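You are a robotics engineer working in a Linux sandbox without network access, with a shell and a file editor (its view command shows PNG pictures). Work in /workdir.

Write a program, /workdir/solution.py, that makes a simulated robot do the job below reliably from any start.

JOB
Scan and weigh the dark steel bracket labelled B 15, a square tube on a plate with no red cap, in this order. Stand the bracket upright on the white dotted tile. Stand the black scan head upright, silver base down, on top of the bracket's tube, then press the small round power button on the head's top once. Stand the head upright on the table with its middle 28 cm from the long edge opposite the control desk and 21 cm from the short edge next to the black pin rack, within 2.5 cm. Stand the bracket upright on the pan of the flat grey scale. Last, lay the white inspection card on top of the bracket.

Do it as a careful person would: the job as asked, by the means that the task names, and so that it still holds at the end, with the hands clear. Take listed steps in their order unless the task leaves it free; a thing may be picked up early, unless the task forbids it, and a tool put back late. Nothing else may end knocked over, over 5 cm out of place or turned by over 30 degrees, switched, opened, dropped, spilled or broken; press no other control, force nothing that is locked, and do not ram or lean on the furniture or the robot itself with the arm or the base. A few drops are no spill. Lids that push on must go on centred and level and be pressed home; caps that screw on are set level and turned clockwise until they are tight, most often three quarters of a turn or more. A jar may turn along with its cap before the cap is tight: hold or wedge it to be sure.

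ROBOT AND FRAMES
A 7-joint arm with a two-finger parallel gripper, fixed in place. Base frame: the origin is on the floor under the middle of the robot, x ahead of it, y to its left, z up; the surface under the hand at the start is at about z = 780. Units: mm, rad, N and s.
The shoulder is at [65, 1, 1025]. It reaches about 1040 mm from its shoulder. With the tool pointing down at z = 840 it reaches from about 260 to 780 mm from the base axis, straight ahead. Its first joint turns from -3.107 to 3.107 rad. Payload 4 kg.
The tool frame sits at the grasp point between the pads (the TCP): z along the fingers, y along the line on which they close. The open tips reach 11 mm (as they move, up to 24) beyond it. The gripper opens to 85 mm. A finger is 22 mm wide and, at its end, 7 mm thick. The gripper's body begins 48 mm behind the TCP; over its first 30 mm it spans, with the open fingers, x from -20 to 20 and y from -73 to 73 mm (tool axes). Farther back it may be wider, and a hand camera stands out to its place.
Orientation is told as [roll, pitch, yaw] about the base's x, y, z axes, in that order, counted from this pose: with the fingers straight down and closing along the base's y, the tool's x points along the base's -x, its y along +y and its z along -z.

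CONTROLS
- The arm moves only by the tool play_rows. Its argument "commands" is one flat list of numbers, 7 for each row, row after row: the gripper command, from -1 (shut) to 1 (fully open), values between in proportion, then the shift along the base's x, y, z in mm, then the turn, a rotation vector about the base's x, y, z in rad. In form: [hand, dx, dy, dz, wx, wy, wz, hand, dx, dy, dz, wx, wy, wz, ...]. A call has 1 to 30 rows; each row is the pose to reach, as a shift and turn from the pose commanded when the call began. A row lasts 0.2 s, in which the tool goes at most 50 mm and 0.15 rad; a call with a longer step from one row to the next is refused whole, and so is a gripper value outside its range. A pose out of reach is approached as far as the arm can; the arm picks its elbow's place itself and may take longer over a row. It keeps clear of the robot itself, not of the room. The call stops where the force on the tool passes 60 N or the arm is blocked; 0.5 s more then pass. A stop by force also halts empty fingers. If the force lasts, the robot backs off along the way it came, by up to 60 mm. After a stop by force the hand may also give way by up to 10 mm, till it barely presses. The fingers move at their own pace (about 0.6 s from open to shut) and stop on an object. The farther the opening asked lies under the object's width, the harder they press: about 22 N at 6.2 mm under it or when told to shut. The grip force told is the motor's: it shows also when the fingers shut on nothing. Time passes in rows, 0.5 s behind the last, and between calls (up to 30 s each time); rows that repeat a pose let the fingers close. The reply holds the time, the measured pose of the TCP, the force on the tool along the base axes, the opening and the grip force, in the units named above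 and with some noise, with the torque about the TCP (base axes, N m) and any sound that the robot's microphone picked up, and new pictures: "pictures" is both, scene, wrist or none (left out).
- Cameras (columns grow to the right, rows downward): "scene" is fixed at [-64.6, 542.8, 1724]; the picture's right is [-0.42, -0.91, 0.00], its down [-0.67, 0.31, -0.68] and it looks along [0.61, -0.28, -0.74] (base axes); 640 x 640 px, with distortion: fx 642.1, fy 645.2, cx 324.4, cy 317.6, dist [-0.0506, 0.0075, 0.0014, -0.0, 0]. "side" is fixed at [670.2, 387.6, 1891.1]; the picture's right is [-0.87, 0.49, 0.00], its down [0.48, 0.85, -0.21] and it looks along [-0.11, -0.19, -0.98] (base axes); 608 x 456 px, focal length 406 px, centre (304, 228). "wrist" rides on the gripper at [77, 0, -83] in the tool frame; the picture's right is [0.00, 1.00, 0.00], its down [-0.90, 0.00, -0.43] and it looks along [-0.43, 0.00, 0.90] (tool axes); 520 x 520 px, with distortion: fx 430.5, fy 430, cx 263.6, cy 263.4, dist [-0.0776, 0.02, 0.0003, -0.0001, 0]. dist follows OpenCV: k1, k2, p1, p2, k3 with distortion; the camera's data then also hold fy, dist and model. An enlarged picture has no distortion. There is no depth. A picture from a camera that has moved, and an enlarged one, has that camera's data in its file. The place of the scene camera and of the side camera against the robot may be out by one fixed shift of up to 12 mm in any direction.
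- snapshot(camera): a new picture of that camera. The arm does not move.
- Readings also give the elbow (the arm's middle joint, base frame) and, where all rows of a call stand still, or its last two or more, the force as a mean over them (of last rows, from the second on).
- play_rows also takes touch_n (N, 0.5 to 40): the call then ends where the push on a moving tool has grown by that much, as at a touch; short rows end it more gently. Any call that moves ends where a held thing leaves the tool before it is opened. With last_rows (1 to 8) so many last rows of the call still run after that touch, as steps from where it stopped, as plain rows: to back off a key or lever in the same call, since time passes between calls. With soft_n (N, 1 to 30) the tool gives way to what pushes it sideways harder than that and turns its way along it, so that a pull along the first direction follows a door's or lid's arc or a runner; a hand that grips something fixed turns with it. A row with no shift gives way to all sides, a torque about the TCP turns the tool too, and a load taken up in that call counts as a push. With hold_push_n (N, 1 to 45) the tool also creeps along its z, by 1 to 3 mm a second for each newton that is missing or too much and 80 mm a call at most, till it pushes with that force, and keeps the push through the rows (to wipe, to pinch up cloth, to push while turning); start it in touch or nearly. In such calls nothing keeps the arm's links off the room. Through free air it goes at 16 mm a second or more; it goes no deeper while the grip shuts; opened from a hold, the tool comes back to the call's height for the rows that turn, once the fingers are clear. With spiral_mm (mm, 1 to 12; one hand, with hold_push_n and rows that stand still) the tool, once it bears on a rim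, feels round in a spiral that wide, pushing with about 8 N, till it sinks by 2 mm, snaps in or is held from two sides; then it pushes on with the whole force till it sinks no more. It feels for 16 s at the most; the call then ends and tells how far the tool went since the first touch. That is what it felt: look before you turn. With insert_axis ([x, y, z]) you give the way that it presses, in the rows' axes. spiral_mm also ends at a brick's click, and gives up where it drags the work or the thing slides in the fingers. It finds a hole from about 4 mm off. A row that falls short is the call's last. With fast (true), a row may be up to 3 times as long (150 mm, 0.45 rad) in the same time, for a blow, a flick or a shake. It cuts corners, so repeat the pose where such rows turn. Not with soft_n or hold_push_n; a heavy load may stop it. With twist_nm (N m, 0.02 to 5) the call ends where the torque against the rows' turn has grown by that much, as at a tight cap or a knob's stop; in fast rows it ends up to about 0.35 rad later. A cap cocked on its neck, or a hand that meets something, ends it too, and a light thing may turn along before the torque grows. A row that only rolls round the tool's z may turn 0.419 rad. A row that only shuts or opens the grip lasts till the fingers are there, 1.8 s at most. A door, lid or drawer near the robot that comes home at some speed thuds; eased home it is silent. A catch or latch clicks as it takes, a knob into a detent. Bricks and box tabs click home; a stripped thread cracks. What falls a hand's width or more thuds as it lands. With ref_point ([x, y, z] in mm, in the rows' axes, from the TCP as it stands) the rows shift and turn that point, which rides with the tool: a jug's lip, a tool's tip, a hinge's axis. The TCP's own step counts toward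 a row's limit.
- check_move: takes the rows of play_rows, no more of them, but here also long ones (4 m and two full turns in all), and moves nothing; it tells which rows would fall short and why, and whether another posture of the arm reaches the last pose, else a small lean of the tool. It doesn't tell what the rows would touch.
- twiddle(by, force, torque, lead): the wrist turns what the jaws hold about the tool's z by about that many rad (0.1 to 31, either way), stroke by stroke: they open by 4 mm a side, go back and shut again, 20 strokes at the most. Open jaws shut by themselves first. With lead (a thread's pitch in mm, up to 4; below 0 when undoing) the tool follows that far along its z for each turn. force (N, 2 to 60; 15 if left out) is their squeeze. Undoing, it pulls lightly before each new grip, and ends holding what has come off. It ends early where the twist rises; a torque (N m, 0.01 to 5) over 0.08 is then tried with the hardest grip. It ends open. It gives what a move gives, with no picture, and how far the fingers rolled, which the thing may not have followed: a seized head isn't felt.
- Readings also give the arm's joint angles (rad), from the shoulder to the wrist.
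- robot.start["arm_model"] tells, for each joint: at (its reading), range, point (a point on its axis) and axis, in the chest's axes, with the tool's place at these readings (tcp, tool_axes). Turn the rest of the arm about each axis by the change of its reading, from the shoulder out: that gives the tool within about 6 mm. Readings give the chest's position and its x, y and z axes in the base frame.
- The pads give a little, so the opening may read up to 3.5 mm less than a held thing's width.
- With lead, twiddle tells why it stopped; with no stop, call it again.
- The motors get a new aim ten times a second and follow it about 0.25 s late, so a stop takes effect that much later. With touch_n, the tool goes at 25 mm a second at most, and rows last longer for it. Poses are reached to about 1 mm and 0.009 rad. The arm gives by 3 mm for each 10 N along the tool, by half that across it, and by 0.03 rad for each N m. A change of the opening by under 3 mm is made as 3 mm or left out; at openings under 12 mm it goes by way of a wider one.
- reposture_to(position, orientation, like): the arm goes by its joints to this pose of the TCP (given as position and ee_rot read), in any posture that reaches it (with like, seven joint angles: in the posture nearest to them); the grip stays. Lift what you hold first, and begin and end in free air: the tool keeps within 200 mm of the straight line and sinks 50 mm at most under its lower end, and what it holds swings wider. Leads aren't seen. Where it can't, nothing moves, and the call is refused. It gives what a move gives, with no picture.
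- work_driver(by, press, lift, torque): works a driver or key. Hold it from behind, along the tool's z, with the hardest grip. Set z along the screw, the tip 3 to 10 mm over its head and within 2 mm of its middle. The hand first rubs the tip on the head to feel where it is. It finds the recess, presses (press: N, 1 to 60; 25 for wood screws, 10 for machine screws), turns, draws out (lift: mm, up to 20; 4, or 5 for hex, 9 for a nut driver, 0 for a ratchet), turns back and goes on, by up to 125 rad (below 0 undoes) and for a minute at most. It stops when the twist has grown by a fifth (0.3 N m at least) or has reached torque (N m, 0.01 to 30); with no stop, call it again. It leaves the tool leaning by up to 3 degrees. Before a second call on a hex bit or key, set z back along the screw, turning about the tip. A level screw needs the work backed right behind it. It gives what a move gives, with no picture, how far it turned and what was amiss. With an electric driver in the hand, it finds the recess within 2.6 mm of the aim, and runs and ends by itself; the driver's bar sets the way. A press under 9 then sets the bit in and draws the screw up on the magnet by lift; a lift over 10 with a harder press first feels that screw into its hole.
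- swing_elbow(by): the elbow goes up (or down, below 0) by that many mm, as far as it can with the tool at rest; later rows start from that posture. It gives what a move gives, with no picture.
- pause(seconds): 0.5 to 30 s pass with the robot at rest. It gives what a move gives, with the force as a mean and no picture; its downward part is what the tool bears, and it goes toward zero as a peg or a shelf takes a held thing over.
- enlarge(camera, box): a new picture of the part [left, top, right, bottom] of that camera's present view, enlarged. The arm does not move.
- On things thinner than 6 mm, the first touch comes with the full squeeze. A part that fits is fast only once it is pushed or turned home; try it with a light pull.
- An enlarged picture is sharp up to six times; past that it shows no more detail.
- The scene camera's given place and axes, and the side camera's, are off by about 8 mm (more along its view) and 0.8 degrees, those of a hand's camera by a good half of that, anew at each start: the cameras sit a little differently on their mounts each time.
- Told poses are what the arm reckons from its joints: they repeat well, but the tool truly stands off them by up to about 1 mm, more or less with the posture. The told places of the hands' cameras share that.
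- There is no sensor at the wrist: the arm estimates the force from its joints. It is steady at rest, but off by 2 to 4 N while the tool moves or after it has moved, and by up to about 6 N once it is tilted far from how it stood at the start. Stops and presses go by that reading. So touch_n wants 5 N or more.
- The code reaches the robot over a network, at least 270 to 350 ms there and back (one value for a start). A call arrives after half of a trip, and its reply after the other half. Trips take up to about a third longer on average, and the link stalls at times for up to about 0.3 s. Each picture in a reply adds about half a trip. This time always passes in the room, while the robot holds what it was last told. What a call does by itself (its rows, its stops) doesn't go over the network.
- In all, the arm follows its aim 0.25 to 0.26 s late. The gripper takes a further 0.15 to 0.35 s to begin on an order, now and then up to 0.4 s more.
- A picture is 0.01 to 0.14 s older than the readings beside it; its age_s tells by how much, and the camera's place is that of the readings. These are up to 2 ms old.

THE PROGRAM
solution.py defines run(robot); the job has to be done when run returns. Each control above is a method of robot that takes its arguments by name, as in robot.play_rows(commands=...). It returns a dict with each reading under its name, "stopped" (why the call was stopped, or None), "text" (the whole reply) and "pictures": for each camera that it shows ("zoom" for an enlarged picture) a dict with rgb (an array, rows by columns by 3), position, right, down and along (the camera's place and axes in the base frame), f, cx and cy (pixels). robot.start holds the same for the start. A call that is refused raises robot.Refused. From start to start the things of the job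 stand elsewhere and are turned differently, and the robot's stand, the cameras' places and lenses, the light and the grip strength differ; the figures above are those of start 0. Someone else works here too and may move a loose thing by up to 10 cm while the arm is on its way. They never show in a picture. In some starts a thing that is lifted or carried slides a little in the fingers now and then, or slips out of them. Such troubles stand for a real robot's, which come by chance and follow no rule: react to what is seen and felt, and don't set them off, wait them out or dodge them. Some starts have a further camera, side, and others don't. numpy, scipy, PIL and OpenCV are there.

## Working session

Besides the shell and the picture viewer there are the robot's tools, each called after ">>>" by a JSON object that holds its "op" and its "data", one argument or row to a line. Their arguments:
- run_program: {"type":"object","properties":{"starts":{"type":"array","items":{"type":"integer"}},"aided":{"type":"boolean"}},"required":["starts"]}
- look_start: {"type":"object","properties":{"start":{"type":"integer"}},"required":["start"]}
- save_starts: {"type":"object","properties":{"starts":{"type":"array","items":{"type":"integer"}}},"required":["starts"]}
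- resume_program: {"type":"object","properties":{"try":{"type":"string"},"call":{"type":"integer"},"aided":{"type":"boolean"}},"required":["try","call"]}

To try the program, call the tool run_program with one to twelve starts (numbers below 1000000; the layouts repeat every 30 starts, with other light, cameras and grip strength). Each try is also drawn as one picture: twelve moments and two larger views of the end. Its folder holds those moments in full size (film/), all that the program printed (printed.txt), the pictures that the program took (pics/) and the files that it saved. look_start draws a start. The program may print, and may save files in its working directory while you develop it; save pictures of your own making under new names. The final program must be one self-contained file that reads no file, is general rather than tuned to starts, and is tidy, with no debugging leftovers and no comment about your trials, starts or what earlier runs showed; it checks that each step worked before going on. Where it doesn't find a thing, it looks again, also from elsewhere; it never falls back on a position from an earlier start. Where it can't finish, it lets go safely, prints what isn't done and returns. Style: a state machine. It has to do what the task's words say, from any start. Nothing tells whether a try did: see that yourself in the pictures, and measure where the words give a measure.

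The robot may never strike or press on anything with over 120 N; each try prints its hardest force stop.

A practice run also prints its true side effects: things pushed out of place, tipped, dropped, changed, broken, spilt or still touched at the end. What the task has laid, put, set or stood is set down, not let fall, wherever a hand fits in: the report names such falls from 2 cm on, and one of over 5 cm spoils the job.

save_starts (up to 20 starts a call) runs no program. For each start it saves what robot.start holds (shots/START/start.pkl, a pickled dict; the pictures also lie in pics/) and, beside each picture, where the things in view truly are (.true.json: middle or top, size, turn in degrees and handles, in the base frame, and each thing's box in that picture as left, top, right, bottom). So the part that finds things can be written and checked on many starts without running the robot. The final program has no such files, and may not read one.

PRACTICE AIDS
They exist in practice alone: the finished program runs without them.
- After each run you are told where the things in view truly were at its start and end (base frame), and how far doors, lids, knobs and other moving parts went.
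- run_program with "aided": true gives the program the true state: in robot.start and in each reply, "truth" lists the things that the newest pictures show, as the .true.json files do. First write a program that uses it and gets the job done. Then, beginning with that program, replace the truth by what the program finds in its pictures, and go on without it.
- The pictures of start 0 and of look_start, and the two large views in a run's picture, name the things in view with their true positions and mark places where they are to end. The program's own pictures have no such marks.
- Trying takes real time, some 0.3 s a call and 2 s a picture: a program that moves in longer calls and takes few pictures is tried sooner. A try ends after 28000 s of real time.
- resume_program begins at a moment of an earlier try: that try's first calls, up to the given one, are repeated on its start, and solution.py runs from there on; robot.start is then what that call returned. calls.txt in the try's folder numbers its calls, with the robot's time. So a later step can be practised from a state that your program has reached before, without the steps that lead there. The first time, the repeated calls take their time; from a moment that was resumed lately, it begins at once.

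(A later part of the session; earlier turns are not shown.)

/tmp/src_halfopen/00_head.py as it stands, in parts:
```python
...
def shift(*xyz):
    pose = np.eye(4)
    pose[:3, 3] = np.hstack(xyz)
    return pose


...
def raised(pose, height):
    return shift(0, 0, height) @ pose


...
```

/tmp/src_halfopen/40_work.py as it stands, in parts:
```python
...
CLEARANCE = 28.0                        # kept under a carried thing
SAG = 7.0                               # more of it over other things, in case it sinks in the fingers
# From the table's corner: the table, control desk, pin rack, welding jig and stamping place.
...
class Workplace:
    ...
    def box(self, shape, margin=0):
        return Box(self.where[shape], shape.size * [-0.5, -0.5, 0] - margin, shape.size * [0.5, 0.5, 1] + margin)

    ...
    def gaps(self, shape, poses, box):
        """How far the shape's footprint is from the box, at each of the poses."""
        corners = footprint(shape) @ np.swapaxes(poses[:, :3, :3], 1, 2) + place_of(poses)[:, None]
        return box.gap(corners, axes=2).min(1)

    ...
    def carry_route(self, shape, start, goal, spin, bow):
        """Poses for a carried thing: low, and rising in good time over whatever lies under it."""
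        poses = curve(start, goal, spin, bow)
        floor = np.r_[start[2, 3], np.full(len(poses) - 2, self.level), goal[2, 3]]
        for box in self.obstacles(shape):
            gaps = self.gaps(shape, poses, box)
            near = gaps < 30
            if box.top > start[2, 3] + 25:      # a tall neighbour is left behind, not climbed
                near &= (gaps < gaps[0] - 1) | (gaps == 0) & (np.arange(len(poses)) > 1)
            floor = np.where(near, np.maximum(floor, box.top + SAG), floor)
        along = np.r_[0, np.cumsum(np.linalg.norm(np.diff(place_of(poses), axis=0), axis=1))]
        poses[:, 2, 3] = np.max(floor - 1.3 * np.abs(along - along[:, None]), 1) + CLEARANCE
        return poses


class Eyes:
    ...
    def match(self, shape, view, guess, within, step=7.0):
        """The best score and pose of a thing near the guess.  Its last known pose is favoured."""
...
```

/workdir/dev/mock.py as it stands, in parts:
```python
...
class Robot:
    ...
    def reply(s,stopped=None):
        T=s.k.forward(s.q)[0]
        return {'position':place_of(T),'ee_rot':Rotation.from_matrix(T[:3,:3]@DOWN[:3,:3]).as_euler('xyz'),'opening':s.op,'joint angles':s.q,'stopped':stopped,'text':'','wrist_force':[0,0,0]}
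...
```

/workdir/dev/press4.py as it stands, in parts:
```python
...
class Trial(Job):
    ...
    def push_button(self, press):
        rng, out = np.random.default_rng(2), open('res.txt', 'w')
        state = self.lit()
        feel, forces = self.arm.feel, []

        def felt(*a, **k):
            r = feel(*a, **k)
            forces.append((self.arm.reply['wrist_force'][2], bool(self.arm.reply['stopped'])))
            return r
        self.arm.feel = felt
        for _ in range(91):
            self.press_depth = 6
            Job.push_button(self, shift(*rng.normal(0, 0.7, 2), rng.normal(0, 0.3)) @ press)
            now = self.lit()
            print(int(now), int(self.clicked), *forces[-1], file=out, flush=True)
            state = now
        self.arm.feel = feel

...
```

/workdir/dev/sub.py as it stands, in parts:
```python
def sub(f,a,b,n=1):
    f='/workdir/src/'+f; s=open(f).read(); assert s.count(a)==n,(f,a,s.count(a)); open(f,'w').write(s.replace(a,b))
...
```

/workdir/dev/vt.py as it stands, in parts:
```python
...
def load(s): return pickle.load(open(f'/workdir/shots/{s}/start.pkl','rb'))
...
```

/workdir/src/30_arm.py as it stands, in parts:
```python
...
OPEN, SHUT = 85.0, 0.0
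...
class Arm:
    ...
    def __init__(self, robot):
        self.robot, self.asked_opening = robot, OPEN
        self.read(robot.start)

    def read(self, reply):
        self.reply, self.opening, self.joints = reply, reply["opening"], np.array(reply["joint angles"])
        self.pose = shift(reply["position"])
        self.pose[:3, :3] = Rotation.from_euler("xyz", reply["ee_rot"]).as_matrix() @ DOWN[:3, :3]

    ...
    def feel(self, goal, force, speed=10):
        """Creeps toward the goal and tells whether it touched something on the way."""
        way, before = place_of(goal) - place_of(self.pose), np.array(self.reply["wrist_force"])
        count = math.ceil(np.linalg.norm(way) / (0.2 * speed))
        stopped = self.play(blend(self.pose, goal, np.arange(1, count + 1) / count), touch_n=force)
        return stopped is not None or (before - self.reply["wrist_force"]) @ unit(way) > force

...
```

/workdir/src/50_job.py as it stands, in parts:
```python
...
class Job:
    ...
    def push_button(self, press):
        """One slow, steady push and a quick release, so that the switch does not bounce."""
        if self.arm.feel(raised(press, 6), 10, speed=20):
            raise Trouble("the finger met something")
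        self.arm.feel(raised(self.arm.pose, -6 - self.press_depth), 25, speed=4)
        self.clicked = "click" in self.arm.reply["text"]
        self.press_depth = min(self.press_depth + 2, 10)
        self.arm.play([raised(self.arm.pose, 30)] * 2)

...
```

```bash
cd /workdir; for d in runs/047_*; do python3 - $d <<'E'
import sys,re,numpy as np
d=sys.argv[1]; R=[l.split() for l in open(d+'/res.txt')]
log=open(d+'/log.txt').read()
F=[float(r[2]) for r in R]; v=np.array([float(r[0]) for r in R]); th=(v.min()+v.max())/2; s=v>th
print(d[-5:],'bad',np.flatnonzero(s[1:]==s[:-1]),v[~s].max(),v[s].min(),'clicks',sum(int(r[1]) for r in R),'F',min(F),max(F),'stops',sum(r[3]=='True' for r in R),re.findall(r'confirm scan head.*',log)[-1][18:],re.findall(r'switched.*',log),re.findall(r'PLAN.*',log)[-1][:28])
E
done; python3 dev/log.py 47:1219 bracket_to_tile | cut -c1-200 | head -70
```

```text
t1219 bad [] 71.0 159.0 clicks 91 F 5.0 11.5 stops 0 0.42 2.6 ['switched True before True'] PLAN 1.2 [0.0, 1.13] None cp
t4508 bad [13] 14.0 152.0 clicks 91 F 0.5 8.5 stops 0 0.33 1.8 ['switched False before True'] PLAN 0.0 [0.0, 1.13] None cp
t7700 bad [72 88 89] 33.0 173.0 clicks 91 F 1.1 6.9 stops 0 0.46 1.8 ['switched False before True'] PLAN 1.1 [0.0, 1.13] None cp
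t7702 bad [12] 37.0 162.0 clicks 91 F 9.5 16.6 stops 0 0.48 1.7 ['switched False before True'] PLAN 0.3 [0.0, 1.13] None cp
t7704 bad [] 10.0 151.0 clicks 91 F 6.5 14.0 stops 0 0.34 2.1 ['switched True before True'] PLAN 1.0 [-0.44, 1.13] None 
t7706 bad [80] 52.0 129.0 clicks 91 F 1.7 6.3 stops 0 0.41 3.1 ['switched False before True'] PLAN 0.4 [0.44, 1.13] None c
t7707 bad [] 28.0 137.0 clicks 91 F 4.1 9.7 stops 0 0.33 2.2 ['switched True before True'] PLAN 1.2 [-0.87, 1.13] None 
t7715 bad [15 51 83] 32.0 145.0 clicks 91 F 4.6 12.3 stops 0 0.38 2.5 ['switched False before True'] PLAN 2.8 [-0.44, 1.13] None 
== 047_start1219
STATE bracket_to_tile cpu 19
 PLAN 0.0 [0.93] None cpu 0.1
 46 118s play 16 p[296.2, 314.5, 1044.6] F[1.6, -0.3, -0.5] op 85.2 0.1
 SEE tile 0.94 [272. 284.1 780. ] 56
 SIGHT tile 270 1.00 [272. 284.1 780. ]
 PLAN 0.4 [(0.4, 57.5, 0), [272.04, 284.07, 795.97], 0.0, 0] None cpu 0.8
 48 124s play 14 p[415.8, 32.9, 1079.0] F[0.3, -0.5, -0.9] op 85.2 0.0
 SEE bracket 0.66 [349.3 35. 780. ] -2
 SIGHT bracket 130 0.72 [349.3 35.1 780. ]
 50 127s play 9 p[380.0, 34.5, 944.1] F[0.8, 0.3, -1.6] op 85.2 0.1
 SEE bracket 0.76 [346.8 35.4 780. ] -2
 SIGHT bracket 130 0.80 [346.8 35.5 780. ]
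 52 130s play 8 p[359.9, 33.9, 876.2] F[1.4, 0.3, -0.1] op 85.2 0.1
confirm bracket 0.66 1.8
 54 134s play 13 {'touch_n': 10} p[346.8, 36.3, 827.5] F[0.6, 2.0, -2.3] op 85.2 0.1
 55 136s play 4 p[347.3, 36.6, 827.8] F[1.8, 2.0, -2.8] op 56.0 32.1
 56 139s play 9 p[346.6, 35.0, 862.8] F[-0.3, 0.7, -4.4] op 56.0 31.9
 57 143s play 17 p[271.7, 284.8, 879.6] F[1.9, -1.0, -6.2] op 56.0 31.4
 58 146s play 24 {'touch_n': 8} p[271.5, 284.5, 864.4] F[1.0, 0.6, -2.4] op 56.0 31.2 ['touch]
 59 148s play 4 p[271.5, 284.4, 864.3] F[-0.4, 0.8, -0.4] op 85.2 0.2
 60 150s play 7 p[287.1, 283.6, 897.4] F[-0.1, 2.0, -1.1] op 85.2 0.0
 61 153s play 10 p[328.3, 281.2, 1056.2] F[2.6, 1.0, -1.1] op 85.2 0.1
 SEE bracket 0.25 [323.2 282.4 780. ] -3
 SEE bracket 0.39 [281.6 286. 796. ] -7
 SEE bracket 0.33 [298.7 286.4 799.4] 176
 SEE bracket 0.25 [353.4 361.4 783.3] 173
 SEE bracket 0.27 [374.4 281.8 794.7] 177
 SEE bracket 0.25 [255.6 299.2 799.4] -2
 SEE bracket 0.23 [274.6 374.4 798.5] 172
 SEE bracket 0.24 [283. 385.1 799.7] -99
 SEE bracket 0.22 [236.9 272.7 798.4] -179
 SEE bracket 0.18 [183.9 214.3 783.3] 171
 SEE bracket 0.20 [139.8 282.7 784.7] -84
 SEE bracket 0.37 [297.7 284.4 799.4] 174
 SEE bracket 0.29 [312.3 286. 798.5] -4
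 SEE bracket 0.22 [366.2 279.8 784.7] 178
 SIGHT bracket 130 0.45 [280.9 287.4 805.3]
Could not stand the bracket on the tile: the bracket stands off its place.
 63 158s play 4 p[328.2, 281.3, 1056.1] F[2.6, 1.0, -1.1] op 85.2 0.0
 64 162s play 16 p[343.8, 280.9, 1208.7] F[1.6, 0.8, -0.6] op 85.2 0.1 ['out of reach, approached as far as the arm can: row 13 (row 13: joint ']
STATE bracket_to_tile cpu 24
 PLAN 2.3 [0.93] None cpu 0.1
 65 166s play 14 p[294.9, 315.4, 1044.2] F[1.3, -1.0, -0.2] op 85.2 0.0
 SEE tile 0.84 [260.2 387.2 780. ] 78
 SIGHT tile 270 0.84 [260.2 387.2 780. ]
 PLAN 0.0 [1.09] None cpu 0.1
 67 169s play 8 p[278.7, 421.6, 1045.4] F[2.3, 0.2, -1.0] op 85.2 0.0
 SEE tile 0.91 [260.4 387.4 780. ] 78
 SIGHT tile 270 0.91 [260.4 387.4 780. ]
 PLAN 0.0 [(0.0, 57.5, 0), [260.38, 387.43, 795.97], 0.0, 0] None cpu 0.7
 69 174s play 16 p[302.8, 258.5, 1111.7] F[0.5, 2.1, -0.2] op 85.2 0.2
 SEE bracket 0.57 [275.8 284.4 780. ] -3
 SEE bracket 0.24 [264.9 355.7 796. ] 81
 SEE bracket 0.19 [179.9 538.7 784.8] -86
 SEE bracket 0.16 [379.5 396.7 798.5] 172
 SEE bracket 0.16 [178.7 493.6 784.7] -82
 SEE bracket 0.19 [185. 550. 787.7] -90
 SEE bracket 0.19 [186. 543.9 783.3] -89
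 SEE bracket 0.17 [172.8 265.7 792.2] 1
 SEE bracket 0.49 [277.7 283.7 789.6] -3
 SEE bracket 0.40 [277.5 286.2 786.7] -6
 SEE bracket 0.31 [285.3 293.3 784.7] -91
 SEE bracket 0.50 [277.1 283. 797.4] -3
 SEE bracket 0.57 [277.4 283.7 798.5] -2
 SEE bracket 0.51 [278.9 284.9 799.7] -4
 SIGHT bracket 130 0.63 [275.9 284.9 780. ]
 71 180s play 10 p[275.3, 284.6, 947.5] F[2.3, 0.1, 0.8] op 85.2 0.0
 SEE bracket 0.60 [275.2 284.8 780. ] -3
 SEE bracket 0.28 [271.6 394.5 796. ] -103
```

```bash
cd /workdir; d=runs/047_start1219; ls $d/film; sed -n 44,70p $d/calls.txt | cut -c1-150; ls $d/pics | grep png | sed -n 18,34p | tr '\n' ' '; grep -n "^   . 58 \|^   . 57 \|^   . 59 \|^   . 60 " $d/log.txt | cut -c1-330
```

```text
00_0s.png
01_43s.png
02_64s.png
03_106s.png
04_158s.png
05_231s.png
06_323s.png
07_449s.png
08_588s.png
09_726s.png
10_851s.png
11_957s.png
44 113.2 s play_rows
45 113.5 s snapshot
46 118.3 s play_rows
47 118.6 s snapshot
48 123.7 s play_rows
49 124.0 s snapshot
50 127.1 s play_rows
51 127.4 s snapshot
52 130.2 s play_rows
53 130.5 s snapshot
54 134.1 s play_rows
55 136.3 s play_rows
56 138.9 s play_rows
57 143.1 s play_rows
58 146.0 s play_rows
59 148.0 s play_rows
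60 150.2 s play_rows
61 153.0 s play_rows
62 153.3 s snapshot
63 157.8 s play_rows
64 162.0 s play_rows
65 165.7 s play_rows
66 166.0 s snapshot
67 168.9 s play_rows
68 169.2 s snapshot
69 174.4 s play_rows
70 174.8 s snapshot
035_wrist.png 036_scene.png 039_wrist.png 043_wrist.png 046_wrist.png 049_wrist.png 051_wrist.png 054_wrist.png 055_scene.png 057_wrist.png 060_wrist.png 062_wrist.png 065_wrist.png 067_wrist.png 069_wrist.png 081_wrist.png 086_wrist.png 138:   . 57 143s play 17  p[271.7, 284.8, 879.6] F[1.9, -1.0, -6.2] T[0.14, 0.27, -0.15] op 56.0 31.4 q 1.0 0.5 0.3 1.9 -0.4 1.0 -0.5  
139:   . 58 146s play 24 {'touch_n': 8} p[271.5, 284.5, 864.4] F[1.0, 0.6, -2.4] T[0.01, 0.35, 0.06] op 56.0 31.2 q 1.0 0.5 0.3 1.9 -0.4 1.0 -0.5 ['stopped in row 10: the force on the tool changed by as much as was ask'] 
140:   . 59 148s play 4  p[271.5, 284.4, 864.3] F[-0.4, 0.8, -0.4] T[0.01, 0.1, 0.06] op 85.2 0.2 q 1.0 0.5 0.3 1.9 -0.4 1.0 -0.5  
141:   . 60 150s play 7  p[287.1, 283.6, 897.4] F[-0.1, 2.0, -1.1] T[-0.4, 0.06, -0.18] op 85.2 0.0 q 1.0 0.4 0.3 1.9 -0.3 1.1 -0.5  
```

```bash
cd /workdir; d=runs/047_start1219; ls $d/pics | grep png | tr '\n' ' ' | cut -c1-900; python3 - <<'E'
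import cv2,glob,numpy as np
d='/workdir/runs/047_start1219'
fs=[f for f in sorted(glob.glob(d+'/pics/*.png'))]
calls=[l.split() for l in open(d+'/calls.txt')]
snaps=[int(c[0]) for c in calls if c[3]=='snapshot']
fs=[f for f in fs if not f.split('/')[-1].startswith('000_')]
pick=[fs[snaps.index(k)] for k in (47,49,51,53,62,66)]
print(pick)
ims=[cv2.resize(cv2.imread(f),(400,400),interpolation=cv2.INTER_AREA) for f in pick]
cv2.imwrite('v/a.png',np.vstack([np.hstack(ims[:3]),np.hstack(ims[3:])]))
E
```

```text
000_scene.png 000_side.png 000_wrist.png 001_scene.png 003_wrist.png 006_wrist.png 009_wrist.png 012_wrist.png 015_wrist.png 017_wrist.png 020_wrist.png 023_wrist.png 024_scene.png 027_wrist.png 028_scene.png 030_wrist.png 032_scene.png 035_wrist.png 036_scene.png 039_wrist.png 043_wrist.png 046_wrist.png 049_wrist.png 051_wrist.png 054_wrist.png 055_scene.png 057_wrist.png 060_wrist.png 062_wrist.png 065_wrist.png 067_wrist.png 069_wrist.png 081_wrist.png 086_wrist.png 089_wrist.png 091_wrist.png 094_wrist.png 096_wrist.png 107_wrist.png 110_wrist.png 113_wrist.png 116_wrist.png 118_wrist.png 129_wrist.png 131_wrist.png 133_wrist.png 134_wrist.png 138_wrist.png 139_wrist.png 144_wrist.png 148_wrist.png 152_wrist.png 157_wrist.png 161_wrist.png 166_wrist.png 170_wrist.png 174_wrist.png 179_wrist.png 183_wrist.png 188_wrist.png 192_wrist.png 196_wrist.png 201_wrist.png 205_wrist.png 209_w
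['/workdir/runs/047_start1219/pics/062_wrist.png', '/workdir/runs/047_start1219/pics/065_wrist.png', '/workdir/runs/047_start1219/pics/067_wrist.png', '/workdir/runs/047_start1219/pics/069_wrist.png', '/workdir/runs/047_start1219/pics/081_wrist.png', '/workdir/runs/047_start1219/pics/086_wrist.png']
```

View /workdir/v/a.png

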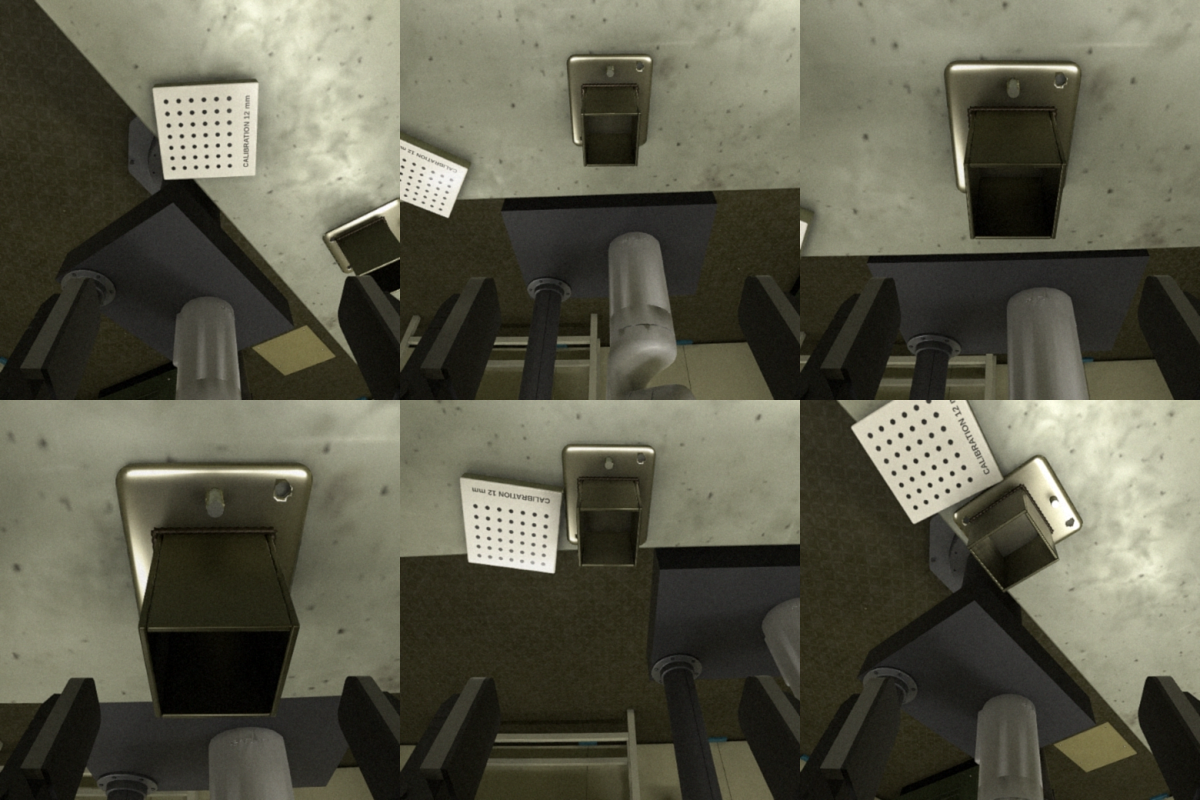

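```bash
cd /workdir; cat dev/slips.py | head -40; python3 - <<'E'
import glob,re
# every carry in the logs: height at the grip, and height at the touch, against what was expected
rows=[]
for f in sorted(glob.glob('runs/0*/log.txt')):
    st='';take=None
    for l in open(f):
        if l.startswith('STATE'): st=l.split()[1]; take=None
        m=re.match(r'   \. (\d+) (\d+)s play (\d+) (.*?) ?p\[(.*?)\] F\[(.*?)\].* op (\S+) (\S+)',l)
        if not m or st not in('bracket_to_tile','bracket_to_scale','head_to_bracket','head_to_table'): continue
        z=float(m[5].split(',')[2]); op=float(m[7])
        if m[3]=='4' and 50<op<80: take=z; t0=int(m[2]); continue
        if take and 'left the tool' in l: rows.append((f[5:-8],st,'OUT',round(z-take),int(m[2])-t0,op)); take=None
        elif take and "'touch_n': 8" in m[4] and 'stopped' in l:
            exp={'bracket_to_tile':16,'bracket_to_scale':2,'head_to_bracket':86,'head_to_table':-86}[st]
            rows.append((f[5:-8],st,'slid',round(z-take-exp),int(m[2])-t0,op)); take=None
import collections
print(len(rows),collections.Counter(r[1] for r in rows))
for r in rows:
    if r[2]=='OUT' or abs(r[3])>4: print(*r)
E
```

```text
"""In-hand movement of held things, from the logs."""
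import glob,re,sys,numpy as np,collections
n=collections.Counter()
for f in sorted(glob.glob('/workdir/runs/*/log.txt')):
    if int(f.split('/')[-2][:3])<int(sys.argv[1]): continue
    st='';prev=None
    for l in open(f):
        if l.startswith('STATE'): st=l.split()[1]; prev=None
        m=re.search(r' p\[(.*?)\].* op (\S+) (\S+)',l)
        if not m: continue
        if float(m[3])<8: prev=None; continue
        t=re.search(r'\[(bracket|scan head|card) \((.*?)\)\]',l)
        if not t or st in('card_to_edge','press_button'): continue
        p=np.array(eval(m[1])); c=np.array(eval(t[2])); d=c[:3]-p; now=np.array([np.hypot(*d[:2]),d[2],c[4]])
        if prev is None: n[t[1]]+=1
        elif np.abs(now-prev).max()>(7 if t[1]=='card' else 3): print(f.split('/')[-2],st,l.split()[1:5],t[1],prev.round(),now.round())
        prev=now
print(n)
274 Counter({'bracket_to_tile': 90, 'head_to_bracket': 79, 'bracket_to_scale': 56, 'head_to_table': 49})
014_start0 bracket_to_tile slid 10 11 59.9
014_start0 head_to_bracket slid 11 14 74.0
014_start0 head_to_table slid 60 4 74.0
014_start1 head_to_bracket slid -87 5 74.0
014_start27 head_to_bracket slid -87 4 73.9
014_start27 head_to_bracket slid -87 6 73.9
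014_start27 head_to_bracket slid -87 5 73.9
016_start4 bracket_to_scale slid 6 10 59.9
017_start100 head_to_table slid 6 15 74.1
017_start103 head_to_table slid 6 12 74.1
017_start104 bracket_to_tile OUT 46 6 0.0
017_start104 head_to_table slid 68 3 74.0
017_start104 bracket_to_scale slid 6 11 56.0
017_start97 head_to_bracket slid 26 13 74.0
017_start98 head_to_bracket slid 6 14 74.1
018_start109 head_to_table slid 7 15 74.0
018_start110 head_to_bracket slid 5 16 74.1
018_start112 head_to_table slid 60 4 74.1
021_start102 head_to_table slid 12 13 74.1
021_start103 bracket_to_tile slid 29 7 56.1
021_start103 bracket_to_tile slid -9 8 56.1
021_start116 head_to_bracket slid -108 4 73.9
021_start118 bracket_to_tile slid 7 11 55.9
022_start130 bracket_to_scale OUT 52 6 0.0
022_start130 bracket_to_scale slid 5 12 55.9
022_start130 bracket_to_tile slid -6 10 55.9
022_start130 bracket_to_tile slid -10 12 59.9
022_start130 bracket_to_scale slid 8 11 60.3
022_start137 bracket_to_tile slid -21 9 56.3
022_start137 bracket_to_tile slid -11 11 56.0
022_start137 bracket_to_scale slid 25 9 56.0
022_start137 bracket_to_tile slid -17 11 56.0
022_start137 bracket_to_tile slid -17 10 56.0
023_start126 bracket_to_tile slid -9 10 55.9
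023_start126 head_to_table slid 86 11 74.0
023_start126 bracket_to_scale slid 7 11 55.9
023_start139 bracket_to_tile slid -9 10 60.0
023_start139 head_to_bracket slid 29 11 73.9
023_start139 head_to_table slid 87 11 73.9
023_start139 bracket_to_scale slid 7 10 56.0
023_start149 bracket_to_tile slid -8 10 56.0
023_start149 head_to_table slid 94 10 73.9
023_start149 bracket_to_scale slid 5 12 56.0
029_start141 head_to_table slid 86 10 74.0
031_start202 head_to_bracket slid 6 18 73.9
031_start204 bracket_to_tile slid 22 10 55.9
031_start204 bracket_to_scale slid 5 13 59.9
031_start205 head_to_bracket slid 8 16 74.0
031_start205 head_to_table slid 7 14 74.0
031_start205 bracket_to_scale slid 7 13 60.0
031_start207 bracket_to_tile OUT 55 7 3.6
031_start207 bracket_to_tile slid -10 10 56.0
031_start209 head_to_table slid 6 14 74.1
031_start209 bracket_to_scale slid 7 11 56.0
033_start1218 head_to_table slid 8 12 74.2
045_start1213 bracket_to_tile slid 6 11 56.2
046_start110 bracket_to_tile OUT 53 3 48.4
046_start1213 bracket_to_tile slid 7 10 56.2
047_start1219 bracket_to_tile slid 21 10 56.0
047_start7704 head_to_bracket slid 28 14 74.0
```

```bash
cd /workdir; cp -r src /tmp/src_shut65; cp /tmp/src_halfopen/*.py src/; python3 - <<'E'
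import sys; sys.path.insert(0,'dev')
from sub import *
sub('40_work.py','''SAG = 7.0                               # more of it over other things, in case it sinks in the fingers''',
'''SAG = 14.0                              # more of it over other things: it may sink to the fingertips''')
sub('40_work.py','''            floor = np.where(near, np.maximum(floor, box.top + SAG), floor)
''','''            ground = box.top < self.level + 1 or gaps[0] == 0 and abs(box.top - start[2, 3]) < 1
            floor = np.where(near, np.maximum(floor, box.top + (0 if ground else SAG)), floor)
''')
sub('30_arm.py','''        self.robot, self.asked_opening = robot, OPEN
''','''        self.robot, self.asked_opening, self.clicks = robot, OPEN, 0
''')
sub('30_arm.py','''        self.pose = shift(reply["position"])
''','''        self.clicks += "click" in reply["text"]
        self.pose = shift(reply["position"])
''')
sub('50_job.py','''        self.arm.feel(raised(self.arm.pose, -6 - self.press_depth), 25, speed=4)
        self.clicked = "click" in self.arm.reply["text"]
''','''        clicks = self.arm.clicks
        self.arm.feel(raised(self.arm.pose, -6 - self.press_depth), 25, speed=1.2)
        self.clicked = self.arm.clicks > clicks
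''')
E
python3 -c "
import pickle; s=pickle.load(open('/workdir/shots/0/start.pkl','rb')); print(list(s), 'click' in s.get('text',''))"
sed -i 's/range(91)/range(81)/' dev/press4.py; sh dev/build.sh dev/press4.py
```

```text
['stopped', 'text', 'time_s', 'position', 'ee_rot', 'wrist_force', 'ft_torque', 'opening', 'finger_force', 'joint angles', 'elbow', 'chest position', 'chest axes', 'pictures', 'arm_model'] False
1613 solution.py
```

>>> {"op": "run_program", "data": {
  "starts": [1219,7704,110,204,97,103,139,7703],
  "aided": false
}}

```text
start 1219: the program ran to its end; ended at 1454 s after 498 calls; force stops 0; side effects: none; picture: runs/048_start1219/film.png
truly, at the start (base frame, mm): welded bracket middle [354.0, 35.0, 815.0], turned -2.0 degrees; calibration tile middle [270.0, 284.0, 788.0], turned 56.0 degrees; black scan head middle [611.0, 180.0, 868.0], turned -90.0 degrees; scan head power button middle [630.0, 132.0, 923.0], slid to -0.0 (shut 0.0, open 2.0); welding table top top [665.0, 390.0, 780.0], turned 180.0 degrees; parts scale pan top [700.0, 378.0, 798.0], turned 180.0 degrees; index card middle [544.0, 598.0, 781.0], turned 137.0 degrees; pack catch lever middle [611.0, 191.0, 964.0], turned to 0.0 degrees (shut 0.0, open 90.0); battery pack middle [611.0, 218.0, 939.0], turned -90.0 degrees
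truly, at the end (base frame, mm): welded bracket middle [283.0, 285.0, 831.0], turned -1.0 degrees; calibration tile middle [274.0, 285.0, 788.0], turned 57.0 degrees; black scan head middle [274.0, 288.0, 954.0], turned -57.0 degrees; scan head power button middle [316.0, 258.0, 1009.0], slid to -0.0 (shut 0.0, open 2.0); welding table top top [665.0, 390.0, 780.0], turned 180.0 degrees; parts scale pan top [700.0, 378.0, 798.0], turned 180.0 degrees; index card middle [544.0, 598.0, 781.0], turned 137.0 degrees; pack catch lever middle [268.0, 298.0, 1050.0], turned to 0.0 degrees (shut 0.0, open 90.0); battery pack middle [253.0, 320.0, 1025.0], turned -57.0 degrees
truly, parts that move: scan head power button slides from 0 (shut) to 2 (open) mm: -0 at the start, -0 to 1.5 on the way, -0 at the end; pack catch lever turns from 0 (shut) to 90 (open) degrees: 0 at the start, 0 to 0 on the way, 0 at the end; parts scale tare button slides from 0 (shut) to 2 (open) mm: -0 at the start, -0 to -0 on the way, -0 at the end; near clamp arm turns from 0 (shut) to 55 (open) degrees: -0.3 at the start, -0.3 to -0.3 on the way, -0.3 at the end; emergency stop button slides from 0 (shut) to 8 (open) mm: 0 at the start, 0 to 0 on the way, 0 at the end; reset button slides from 0 (shut) to 4 (open) mm: -0 at the start, -0 to -0 on the way, -0 at the end; far clamp lever turns from 0 (shut) to 90 (open) degrees: 0 at the start, 0 to 0 on the way, 0 at the end; hatch down button slides from 0 (shut) to 4 (open) mm: -0 at the start, -0 to -0 on the way, -0 at the end
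The job is done.

start 7704: the program ran to its end; ended at 1415 s after 484 calls; force stops 0; side effects: none; picture: runs/048_start7704/film.png
truly, at the start (base frame, mm): welded bracket middle [430.0, -73.0, 815.0], turned 2.0 degrees; calibration tile middle [390.0, 173.0, 788.0], turned 123.0 degrees; black scan head middle [643.0, 62.0, 868.0], turned -90.0 degrees; scan head power button middle [662.0, 14.0, 923.0], slid to -0.0 (shut 0.0, open 2.0); welding table top top [615.0, 390.0, 780.0], turned 180.0 degrees; parts scale pan top [697.0, 312.0, 798.0], turned 180.0 degrees; index card middle [555.0, 276.0, 781.0], turned 87.0 degrees; pack catch lever middle [643.0, 73.0, 964.0], turned to 0.0 degrees (shut 0.0, open 90.0); battery pack middle [643.0, 100.0, 939.0], turned -90.0 degrees
truly, at the end (base frame, mm): welded bracket middle [401.0, 174.0, 831.0], turned 2.0 degrees; calibration tile middle [391.0, 173.0, 788.0], turned 123.0 degrees; black scan head middle [392.0, 179.0, 954.0], turned -90.0 degrees; scan head power button middle [411.0, 130.0, 1009.0], slid to -0.0 (shut 0.0, open 2.0); welding table top top [615.0, 390.0, 780.0], turned 180.0 degrees; parts scale pan top [697.0, 312.0, 798.0], turned 180.0 degrees; index card middle [555.0, 276.0, 781.0], turned 87.0 degrees; pack catch lever middle [392.0, 190.0, 1050.0], turned to 0.0 degrees (shut 0.0, open 90.0); battery pack middle [392.0, 217.0, 1025.0], turned -90.0 degrees
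truly, parts that move: scan head power button slides from 0 (shut) to 2 (open) mm: -0 at the start, -0 to 1.5 on the way, -0 at the end; pack catch lever turns from 0 (shut) to 90 (open) degrees: 0 at the start, 0 to 0 on the way, 0 at the end; parts scale tare button slides from 0 (shut) to 2 (open) mm: -0 at the start, -0 to -0 on the way, -0 at the end; near clamp arm turns from 0 (shut) to 55 (open) degrees: -0.3 at the start, -0.3 to -0.3 on the way, -0.3 at the end; emergency stop button slides from 0 (shut) to 8 (open) mm: 0 at the start, 0 to 0 on the way, 0 at the end; reset button slides from 0 (shut) to 4 (open) mm: -0 at the start, -0 to -0 on the way, -0 at the end; far clamp lever turns from 0 (shut) to 90 (open) degrees: 0 at the start, 0 to 0 on the way, 0 at the end; near clamp lever turns from 0 (shut) to 90 (open) degrees: 0 at the start, 0 to 0 on the way, 0 at the end

start 110: the program ran to its end; ended at 1524 s after 521 calls; force stops 0; side effects: none; picture: runs/048_start110/film.png
truly, at the start (base frame, mm): welded bracket middle [504.0, 135.0, 815.0], turned 19.0 degrees; calibration tile middle [508.0, 439.0, 788.0], turned -115.0 degrees; black scan head middle [773.0, -10.0, 868.0], turned -90.0 degrees; scan head power button middle [792.0, -58.0, 923.0], slid to -0.0 (shut 0.0, open 2.0); welding table top top [715.0, 340.0, 780.0], turned 180.0 degrees; parts scale pan top [698.0, 262.0, 798.0], turned 180.0 degrees; index card middle [566.0, 563.0, 781.0], turned 8.0 degrees
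truly, at the end (base frame, mm): welded bracket middle [516.0, 442.0, 831.0], turned 18.0 degrees; calibration tile middle [508.0, 439.0, 788.0], turned -115.0 degrees; black scan head middle [508.0, 443.0, 954.0], turned -120.0 degrees; scan head power button middle [500.0, 391.0, 1009.0], slid to -0.0 (shut 0.0, open 2.0); welding table top top [715.0, 340.0, 780.0], turned 180.0 degrees; parts scale pan top [698.0, 262.0, 798.0], turned 180.0 degrees; index card middle [566.0, 563.0, 781.0], turned 8.0 degrees; pack catch lever middle [514.0, 452.0, 1050.0], turned to 0.0 degrees (shut 0.0, open 90.0); battery pack middle [527.0, 476.0, 1025.0], turned -120.0 degrees
truly, parts that move: scan head power button slides from 0 (shut) to 2 (open) mm: -0 at the start, -0 to 1.5 on the way, -0 at the end; parts scale tare button slides from 0 (shut) to 2 (open) mm: -0 at the start, -0 to -0 on the way, -0 at the end; pack catch lever turns from 0 (shut) to 90 (open) degrees: 0 at the start, 0 to 0.1 on the way, 0 at the end; emergency stop button slides from 0 (shut) to 8 (open) mm: 0 at the start, 0 to 0 on the way, 0 at the end; reset button slides from 0 (shut) to 4 (open) mm: -0 at the start, -0 to -0 on the way, -0 at the end; hatch down button slides from 0 (shut) to 4 (open) mm: -0 at the start, -0 to -0 on the way, -0 at the end; near clamp arm turns from 0 (shut) to 55 (open) degrees: -0.3 at the start, -0.3 to -0.3 on the way, -0.3 at the end; far clamp lever turns from 0 (shut) to 90 (open) degrees: 0 at the start, 0 to 0 on the way, 0 at the end
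Could not stand the scan head on the bracket: a move was cut short (stopped in row 7: the held thing left the 
The job is done.

start 204: the program ran to its end; ended at 1268 s after 383 calls; force stops 0; side effects: scan head tipped; scan head was dropped, not set down; picture: runs/048_start204/film.png
truly, at the start (base frame, mm): welded bracket middle [430.0, -73.0, 815.0], turned 2.0 degrees; calibration tile middle [390.0, 173.0, 788.0], turned 123.0 degrees; black scan head middle [643.0, 62.0, 868.0], turned -90.0 degrees; scan head power button middle [662.0, 14.0, 923.0], slid to -0.0 (shut 0.0, open 2.0); welding table top top [615.0, 390.0, 780.0], turned 180.0 degrees; parts scale pan top [697.0, 312.0, 798.0], turned 180.0 degrees; index card middle [555.0, 276.0, 781.0], turned 87.0 degrees; pack catch lever middle [643.0, 73.0, 964.0], turned to 0.0 degrees (shut 0.0, open 90.0); battery pack middle [643.0, 100.0, 939.0], turned -90.0 degrees
truly, at the end (base frame, mm): welded bracket middle [398.0, 186.0, 831.0], turned 1.0 degrees; calibration tile middle [390.0, 173.0, 788.0], turned 123.0 degrees; black scan head middle [363.0, -24.0, 861.0], turned -103.0 degrees; scan head power button middle [368.0, -83.0, 815.0], slid to -0.0 (shut 0.0, open 2.0); welding table top top [615.0, 390.0, 780.0], turned 180.0 degrees; parts scale pan top [697.0, 312.0, 798.0], turned 180.0 degrees; index card middle [555.0, 276.0, 781.0], turned 87.0 degrees
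truly, parts that move: scan head power button slides from 0 (shut) to 2 (open) mm: -0 at the start, -0 to -0 on the way, -0 at the end; pack catch lever turns from 0 (shut) to 90 (open) degrees: 0 at the start, 0 to 0.4 on the way, 0.4 at the end; parts scale tare button slides from 0 (shut) to 2 (open) mm: -0 at the start, -0 to -0 on the way, -0 at the end; near clamp arm turns from 0 (shut) to 55 (open) degrees: -0.3 at the start, -0.3 to -0.3 on the way, -0.3 at the end; emergency stop button slides from 0 (shut) to 8 (open) mm: 0 at the start, 0 to 0 on the way, 0 at the end; reset button slides from 0 (shut) to 4 (open) mm: -0 at the start, -0 to -0 on the way, -0 at the end; far clamp lever turns from 0 (shut) to 90 (open) degrees: 0 at the start, 0 to 0 on the way, 0 at the end; near clamp lever turns from 0 (shut) to 90 (open) degrees: 0 at the start, 0 to 0 on the way, 0 at the end
Could not stand the scan head on the bracket: a move was cut short (stopped in row 5: the held thing left the 
Could not stand the scan head on the bracket: the scan head is nowhere to be seen.
Could not stand the scan head on the bracket: the scan head is nowhere to be seen.
Could not stand the scan head on the bracket: the scan head is nowhere to be seen.
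Could not stand the scan head on the bracket: the scan head is nowhere to be seen.
Could not stand the scan head on the bracket: the scan head is nowhere to be seen.
Could not stand the scan head on the bracket: the scan head is nowhere to be seen.
Could not stand the scan head on the bracket: the scan head is nowhere to be seen.
Could not stand the scan head on the bracket: the scan head is nowhere to be seen.
Could not stand the scan head on the bracket: the scan head is nowhere to be seen.
Not done: stand the scan head on the bracket; press the power button; stand the scan head on its spot on the t

start 97: the program ran to its end; ended at 1443 s after 488 calls; force stops 0; side effects: none; picture: runs/048_start97/film.png
truly, at the start (base frame, mm): welded bracket middle [427.0, 69.0, 815.0], turned -40.0 degrees; calibration tile middle [508.0, 288.0, 788.0], turned 63.0 degrees; black scan head middle [666.0, 82.0, 868.0], turned -90.0 degrees; scan head power button middle [685.0, 34.0, 923.0], slid to -0.0 (shut 0.0, open 2.0); welding table top top [665.0, 440.0, 780.0], turned 180.0 degrees; parts scale pan top [700.0, 291.0, 798.0], turned 180.0 degrees; index card middle [562.0, 515.0, 781.0], turned 49.0 degrees
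truly, at the end (base frame, mm): welded bracket middle [511.0, 276.0, 831.0], turned -38.0 degrees; calibration tile middle [509.0, 288.0, 788.0], turned 64.0 degrees; black scan head middle [501.0, 286.0, 954.0], turned -89.0 degrees; scan head power button middle [521.0, 238.0, 1009.0], slid to -0.0 (shut 0.0, open 2.0); welding table top top [665.0, 440.0, 780.0], turned 180.0 degrees; parts scale pan top [700.0, 291.0, 798.0], turned 180.0 degrees; index card middle [562.0, 515.0, 781.0], turned 49.0 degrees; pack catch lever middle [501.0, 297.0, 1050.0], turned to 0.0 degrees (shut 0.0, open 90.0); battery pack middle [500.0, 324.0, 1025.0], turned -89.0 degrees
truly, parts that move: scan head power button slides from 0 (shut) to 2 (open) mm: -0 at the start, -0 to 1.5 on the way, -0 at the end; parts scale tare button slides from 0 (shut) to 2 (open) mm: -0 at the start, -0 to -0 on the way, -0 at the end; pack catch lever turns from 0 (shut) to 90 (open) degrees: 0 at the start, 0 to 0 on the way, 0 at the end; emergency stop button slides from 0 (shut) to 8 (open) mm: 0 at the start, 0 to 0 on the way, 0 at the end; reset button slides from 0 (shut) to 4 (open) mm: -0 at the start, -0 to -0 on the way, -0 at the end; hatch down button slides from 0 (shut) to 4 (open) mm: -0 at the start, -0 to -0 on the way, -0 at the end; near clamp arm turns from 0 (shut) to 55 (open) degrees: -0.3 at the start, -0.3 to -0.3 on the way, -0.3 at the end; far clamp lever turns from 0 (shut) to 90 (open) degrees: 0 at the start, 0 to 0 on the way, 0 at the end
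The job is done.

start 103: the program ran to its end; ended at 1488 s after 503 calls; force stops 0; side effects: none; picture: runs/048_start103/film.png
truly, at the start (base frame, mm): welded bracket middle [347.0, 203.0, 815.0], turned 170.0 degrees; calibration tile middle [510.0, 113.0, 788.0], turned 68.0 degrees; black scan head middle [734.0, -8.0, 868.0], turned -90.0 degrees; scan head power button middle [753.0, -56.0, 923.0], slid to -0.0 (shut 0.0, open 2.0); welding table top top [715.0, 390.0, 780.0], turned 180.0 degrees; parts scale pan top [750.0, 250.0, 798.0], turned 180.0 degrees; index card middle [537.0, 340.0, 781.0], turned 24.0 degrees
truly, at the end (base frame, mm): welded bracket middle [507.0, 113.0, 831.0], turned 171.0 degrees; calibration tile middle [513.0, 112.0, 788.0], turned 69.0 degrees; black scan head middle [519.0, 116.0, 954.0], turned -118.0 degrees; scan head power button middle [514.0, 64.0, 1009.0], slid to -0.0 (shut 0.0, open 2.0); welding table top top [715.0, 390.0, 780.0], turned 180.0 degrees; parts scale pan top [750.0, 250.0, 798.0], turned 180.0 degrees; index card middle [537.0, 340.0, 781.0], turned 24.0 degrees; pack catch lever middle [525.0, 126.0, 1050.0], turned to 0.0 degrees (shut 0.0, open 90.0); battery pack middle [537.0, 150.0, 1025.0], turned -118.0 degrees
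truly, parts that move: scan head power button slides from 0 (shut) to 2 (open) mm: -0 at the start, -0 to 1.5 on the way, -0 at the end; pack catch lever turns from 0 (shut) to 90 (open) degrees: 0 at the start, 0 to 0 on the way, 0 at the end; parts scale tare button slides from 0 (shut) to 2 (open) mm: -0 at the start, -0 to -0 on the way, -0 at the end; near clamp arm turns from 0 (shut) to 55 (open) degrees: -0.3 at the start, -0.3 to -0.3 on the way, -0.3 at the end; emergency stop button slides from 0 (shut) to 8 (open) mm: 0 at the start, 0 to 0 on the way, 0 at the end; reset button slides from 0 (shut) to 4 (open) mm: -0 at the start, -0 to -0 on the way, -0 at the end; far clamp lever turns from 0 (shut) to 90 (open) degrees: 0 at the start, 0 to 0 on the way, 0 at the end
The job is done.

start 139: the program ran to its end; ended at 1447 s after 486 calls; force stops 0; side effects: none; picture: runs/048_start139/film.png
truly, at the start (base frame, mm): welded bracket middle [354.0, 35.0, 815.0], turned -2.0 degrees; calibration tile middle [270.0, 284.0, 788.0], turned 56.0 degrees; black scan head middle [611.0, 180.0, 868.0], turned -90.0 degrees; scan head power button middle [630.0, 132.0, 923.0], slid to -0.0 (shut 0.0, open 2.0); welding table top top [665.0, 390.0, 780.0], turned 180.0 degrees; parts scale pan top [700.0, 378.0, 798.0], turned 180.0 degrees; index card middle [544.0, 598.0, 781.0], turned 137.0 degrees; pack catch lever middle [611.0, 191.0, 964.0], turned to 0.0 degrees (shut 0.0, open 90.0)
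truly, at the end (base frame, mm): welded bracket middle [282.0, 286.0, 831.0], turned -2.0 degrees; calibration tile middle [272.0, 285.0, 788.0], turned 56.0 degrees; black scan head middle [270.0, 293.0, 954.0], turned -59.0 degrees; scan head power button middle [311.0, 261.0, 1009.0], slid to -0.0 (shut 0.0, open 2.0); welding table top top [665.0, 390.0, 780.0], turned 180.0 degrees; parts scale pan top [700.0, 378.0, 798.0], turned 180.0 degrees; index card middle [544.0, 598.0, 781.0], turned 137.0 degrees; pack catch lever middle [264.0, 302.0, 1050.0], turned to 0.0 degrees (shut 0.0, open 90.0); battery pack middle [250.0, 326.0, 1025.0], turned -59.0 degrees
truly, parts that move: scan head power button slides from 0 (shut) to 2 (open) mm: -0 at the start, -0 to 1.5 on the way, -0 at the end; pack catch lever turns from 0 (shut) to 90 (open) degrees: 0 at the start, 0 to 0 on the way, 0 at the end; parts scale tare button slides from 0 (shut) to 2 (open) mm: -0 at the start, -0 to -0 on the way, -0 at the end; emergency stop button slides from 0 (shut) to 8 (open) mm: 0 at the start, 0 to 0 on the way, 0 at the end; reset button slides from 0 (shut) to 4 (open) mm: -0 at the start, -0 to -0 on the way, -0 at the end; hatch down button slides from 0 (shut) to 4 (open) mm: -0 at the start, -0 to -0 on the way, -0 at the end; near clamp lever turns from 0 (shut) to 90 (open) degrees: 0 at the start, 0 to 0 on the way, 0 at the end; far clamp lever turns from 0 (shut) to 90 (open) degrees: 0 at the start, 0 to 0 on the way, 0 at the end
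The job is done.

start 7703: the program ran to its end; ended at 1481 s after 507 calls; force stops 0; side effects: none; picture: runs/048_start7703/film.png
truly, at the start (base frame, mm): welded bracket middle [363.0, 22.0, 815.0], turned 114.0 degrees; calibration tile middle [551.0, 358.0, 788.0], turned -32.0 degrees; black scan head middle [753.0, 98.0, 868.0], turned -90.0 degrees; scan head power button middle [772.0, 50.0, 923.0], slid to -0.0 (shut 0.0, open 2.0); welding table top top [715.0, 440.0, 780.0], turned 180.0 degrees; parts scale pan top [750.0, 328.0, 798.0], turned 180.0 degrees; index card middle [654.0, 587.0, 781.0], turned 8.0 degrees; pack catch lever middle [753.0, 109.0, 964.0], turned to 0.0 degrees (shut 0.0, open 90.0)
truly, at the end (base frame, mm): welded bracket middle [547.0, 365.0, 831.0], turned 114.0 degrees; calibration tile middle [552.0, 358.0, 788.0], turned -33.0 degrees; black scan head middle [549.0, 364.0, 954.0], turned -90.0 degrees; scan head power button middle [568.0, 315.0, 1009.0], slid to -0.0 (shut 0.0, open 2.0); welding table top top [715.0, 440.0, 780.0], turned 180.0 degrees; parts scale pan top [750.0, 328.0, 798.0], turned 180.0 degrees; index card middle [654.0, 587.0, 781.0], turned 8.0 degrees; pack catch lever middle [549.0, 374.0, 1050.0], turned to 0.0 degrees (shut 0.0, open 90.0); battery pack middle [549.0, 402.0, 1025.0], turned -90.0 degrees
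truly, parts that move: scan head power button slides from 0 (shut) to 2 (open) mm: -0 at the start, -0 to 1.5 on the way, -0 at the end; pack catch lever turns from 0 (shut) to 90 (open) degrees: 0 at the start, 0 to 0 on the way, 0 at the end; parts scale tare button slides from 0 (shut) to 2 (open) mm: -0 at the start, -0 to -0 on the way, -0 at the end; emergency stop button slides from 0 (shut) to 8 (open) mm: 0 at the start, 0 to 0 on the way, 0 at the end; reset button slides from 0 (shut) to 4 (open) mm: -0 at the start, -0 to -0 on the way, -0 at the end; near clamp arm turns from 0 (shut) to 55 (open) degrees: -0.3 at the start, -0.3 to -0.3 on the way, -0.3 at the end; near clamp lever turns from 0 (shut) to 90 (open) degrees: 0 at the start, 0 to 0 on the way, 0 at the end; air supply valve turns from 0 (shut) to 90 (open) degrees: 90 at the start, 90 to 90 on the way, 90 at the end
```

```bash
cd /workdir; for d in runs/048_*; do [ -f $d/res.txt ] && python3 - $d <<'E'
import sys,re,numpy as np
d=sys.argv[1]; R=[l.split() for l in open(d+'/res.txt')]
log=open(d+'/log.txt').read()
F=[float(r[2]) for r in R]; v=np.array([float(r[0]) for r in R]); th=(v.min()+v.max())/2; s=v>th
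print(d[-5:],'bad',np.flatnonzero(s[1:]==s[:-1]),v[~s].max(),v[s].min(),'clicks',sum(int(r[1]) for r in R),'F',min(F),max(F),'stops',sum(r[3]=='True' for r in R),re.findall(r'confirm scan head.*',log)[-1][18:],re.findall(r'switched.*',log))
E
done; python3 dev/log.py 48:204 head_to_bracket | grep -v SEE | cut -c1-200 | head -22;  python3 dev/log.py 48:110 head_to_bracket | grep -v SEE | cut -c1-200 | grep -B4 -A3 "left the"; ls runs/048_start204/film
```

```text
rt103 bad [] 56.0 221.0 clicks 81 F 6.5 12.9 stops 0 0.46 1.5 ['switched True before True']
rt110 bad [34 75] 2.0 214.0 clicks 81 F 2.4 8.1 stops 0 0.46 0.4 ['switched True before True']
t1219 bad [] 47.0 205.0 clicks 81 F 7.4 11.8 stops 0 0.41 0.5 ['switched True before True']
rt139 bad [35 77] 43.0 207.0 clicks 81 F 5.4 11.3 stops 0 0.45 1.1 ['switched True before True']
t7703 bad [76] 3.0 220.0 clicks 81 F 5.5 10.4 stops 0 0.51 0.3 ['switched False before True']
t7704 bad [60] 2.0 207.0 clicks 81 F 6.5 10.4 stops 0 0.45 1.1 ['switched False before True']
art97 bad [] 23.0 212.0 clicks 81 F 6.0 10.3 stops 0 0.46 0.6 ['switched True before True']
== 048_start204
STATE head_to_bracket cpu 12
 PLAN 0.0 [0.48] None cpu 0.0
 50 123s play 9 p[424.3, 190.7, 1088.1] F[0.4, -1.5, 0.3] op 85.1 0.0
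 SIGHT bracket 270 0.72 [390.2 172.8 796.3]
 PLAN 1.7 [(0.0, 74.0, 0), [388.28, 178.38, 866.28], 0.0, 250] [-0.6 0.8 -0.5 0.7 -0.3 1.8 -1.4] cpu 0.3
 52 130s repo 0 p[623.5, -85.7, 1114.4] F[-1.0, -0.4, 2.4] op 85.1 0.0
 SIGHT scan head 130 0.90 [642.7 62.6 780.3]
 54 133s play 9 p[641.6, -6.4, 1001.0] F[-0.9, -1.3, 2.1] op 85.1 0.1
 SIGHT scan head 130 0.83 [642.7 62.3 780.3]
 56 137s play 8 p[642.7, 33.4, 943.0] F[-0.9, -0.4, 1.0] op 85.1 0.0
confirm scan head 0.58 0.2
 58 141s play 13 {'touch_n': 10} p[642.5, 63.3, 902.1] F[-1.5, -1.8, 2.5] op 85.1 0.1
 59 143s play 4 p[642.7, 62.3, 904.0] F[-2.7, -1.8, 5.1] op 74.0 30.0
 60 146s play 8 p[643.1, 62.7, 929.3] F[-1.2, -0.7, -15.5] op 74.0 30.2
 61 153s play 26 p[380.0, 55.0, 1029.8] F[-1.8, -0.2, -15.0] op 64.8 30.2
 62 155s play 8 p[385.6, 139.3, 1031.0] F[-1.8, -2.8, 1.2] op 15.5 0.0 ['stopped in row 5: the held thing left the tool; the commanded pose is ']
 63 156s play 4 p[386.0, 139.4, 1030.6] F[-2.1, -2.1, 2.3] op 0.0 22.5
Could not stand the scan head on the bracket: a move was cut short (stopped in row 5: the held thing left the tool; the commanded pose is now the measured one).
 64 158s play 4 p[386.0, 139.4, 1030.6] F[-2.0, -2.1, 2.2] op 21.8 0.1
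 65 162s play 16 p[385.4, 105.5, 1200.2] F[-1.0, -1.3, 2.1] op 21.8 0.1
 66 165s play 4 p[385.3, 105.5, 1200.0] F[-1.0, -1.2, 2.2] op 84.7 0.0
confirm scan head 0.58 0.6
 77 194s play 13 {'touch_n': 10} p[603.8, -3.6, 902.6] F[0.7, -1.0, 0.3] op 85.3 0.1
 78 196s play 4 p[604.8, -4.4, 903.3] F[1.8, -0.7, 2.6] op 74.1 36.1
 79 200s play 8 p[604.3, -4.0, 929.5] F[1.5, -0.1, -18.0] op 74.1 35.5
 80 202s play 26 p[514.3, 55.6, 941.3] F[-0.3, 0.2, -2.3] op 63.7 36.1 ['stopped in row 7: the held thing left the tool; the commanded pose is ']
 81 204s play 4 p[514.3, 55.6, 941.3] F[-0.5, 1.3, 4.6] op 63.7 36.5
Could not stand the scan head on the bracket: a move was cut short (stopped in row 7: the held thing left the tool; the commanded pose is now the measured one).
 82 207s play 4 p[514.3, 55.6, 941.3] F[0.3, 1.4, 0.5] op 85.3 0.1
 83 211s play 16 p[495.0, 26.1, 1107.8] F[1.1, 0.3, -1.4] op 85.3 0.1
 84 213s play 4 p[495.0, 26.1, 1107.5] F[1.2, 0.2, -1.4] op 85.3 0.0
00_0s.png
01_48s.png
02_86s.png
03_165s.png
04_284s.png
05_440s.png
06_601s.png
07_689s.png
08_809s.png
09_981s.png
10_1111s.png
11_1268s.pngTraceback (most recent call last):
  File "/workdir/dev/log.py", line 16, in <module>
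    print(l[:220].replace('   . ',' ').replace('  ',' '))
    ~~~~~^^^^^^^^^^^^^^^^^^^^^^^^^^^^^^^^^^^^^^^^^^^^^^^^
BrokenPipeError: [Errno 32] Broken pipe
```

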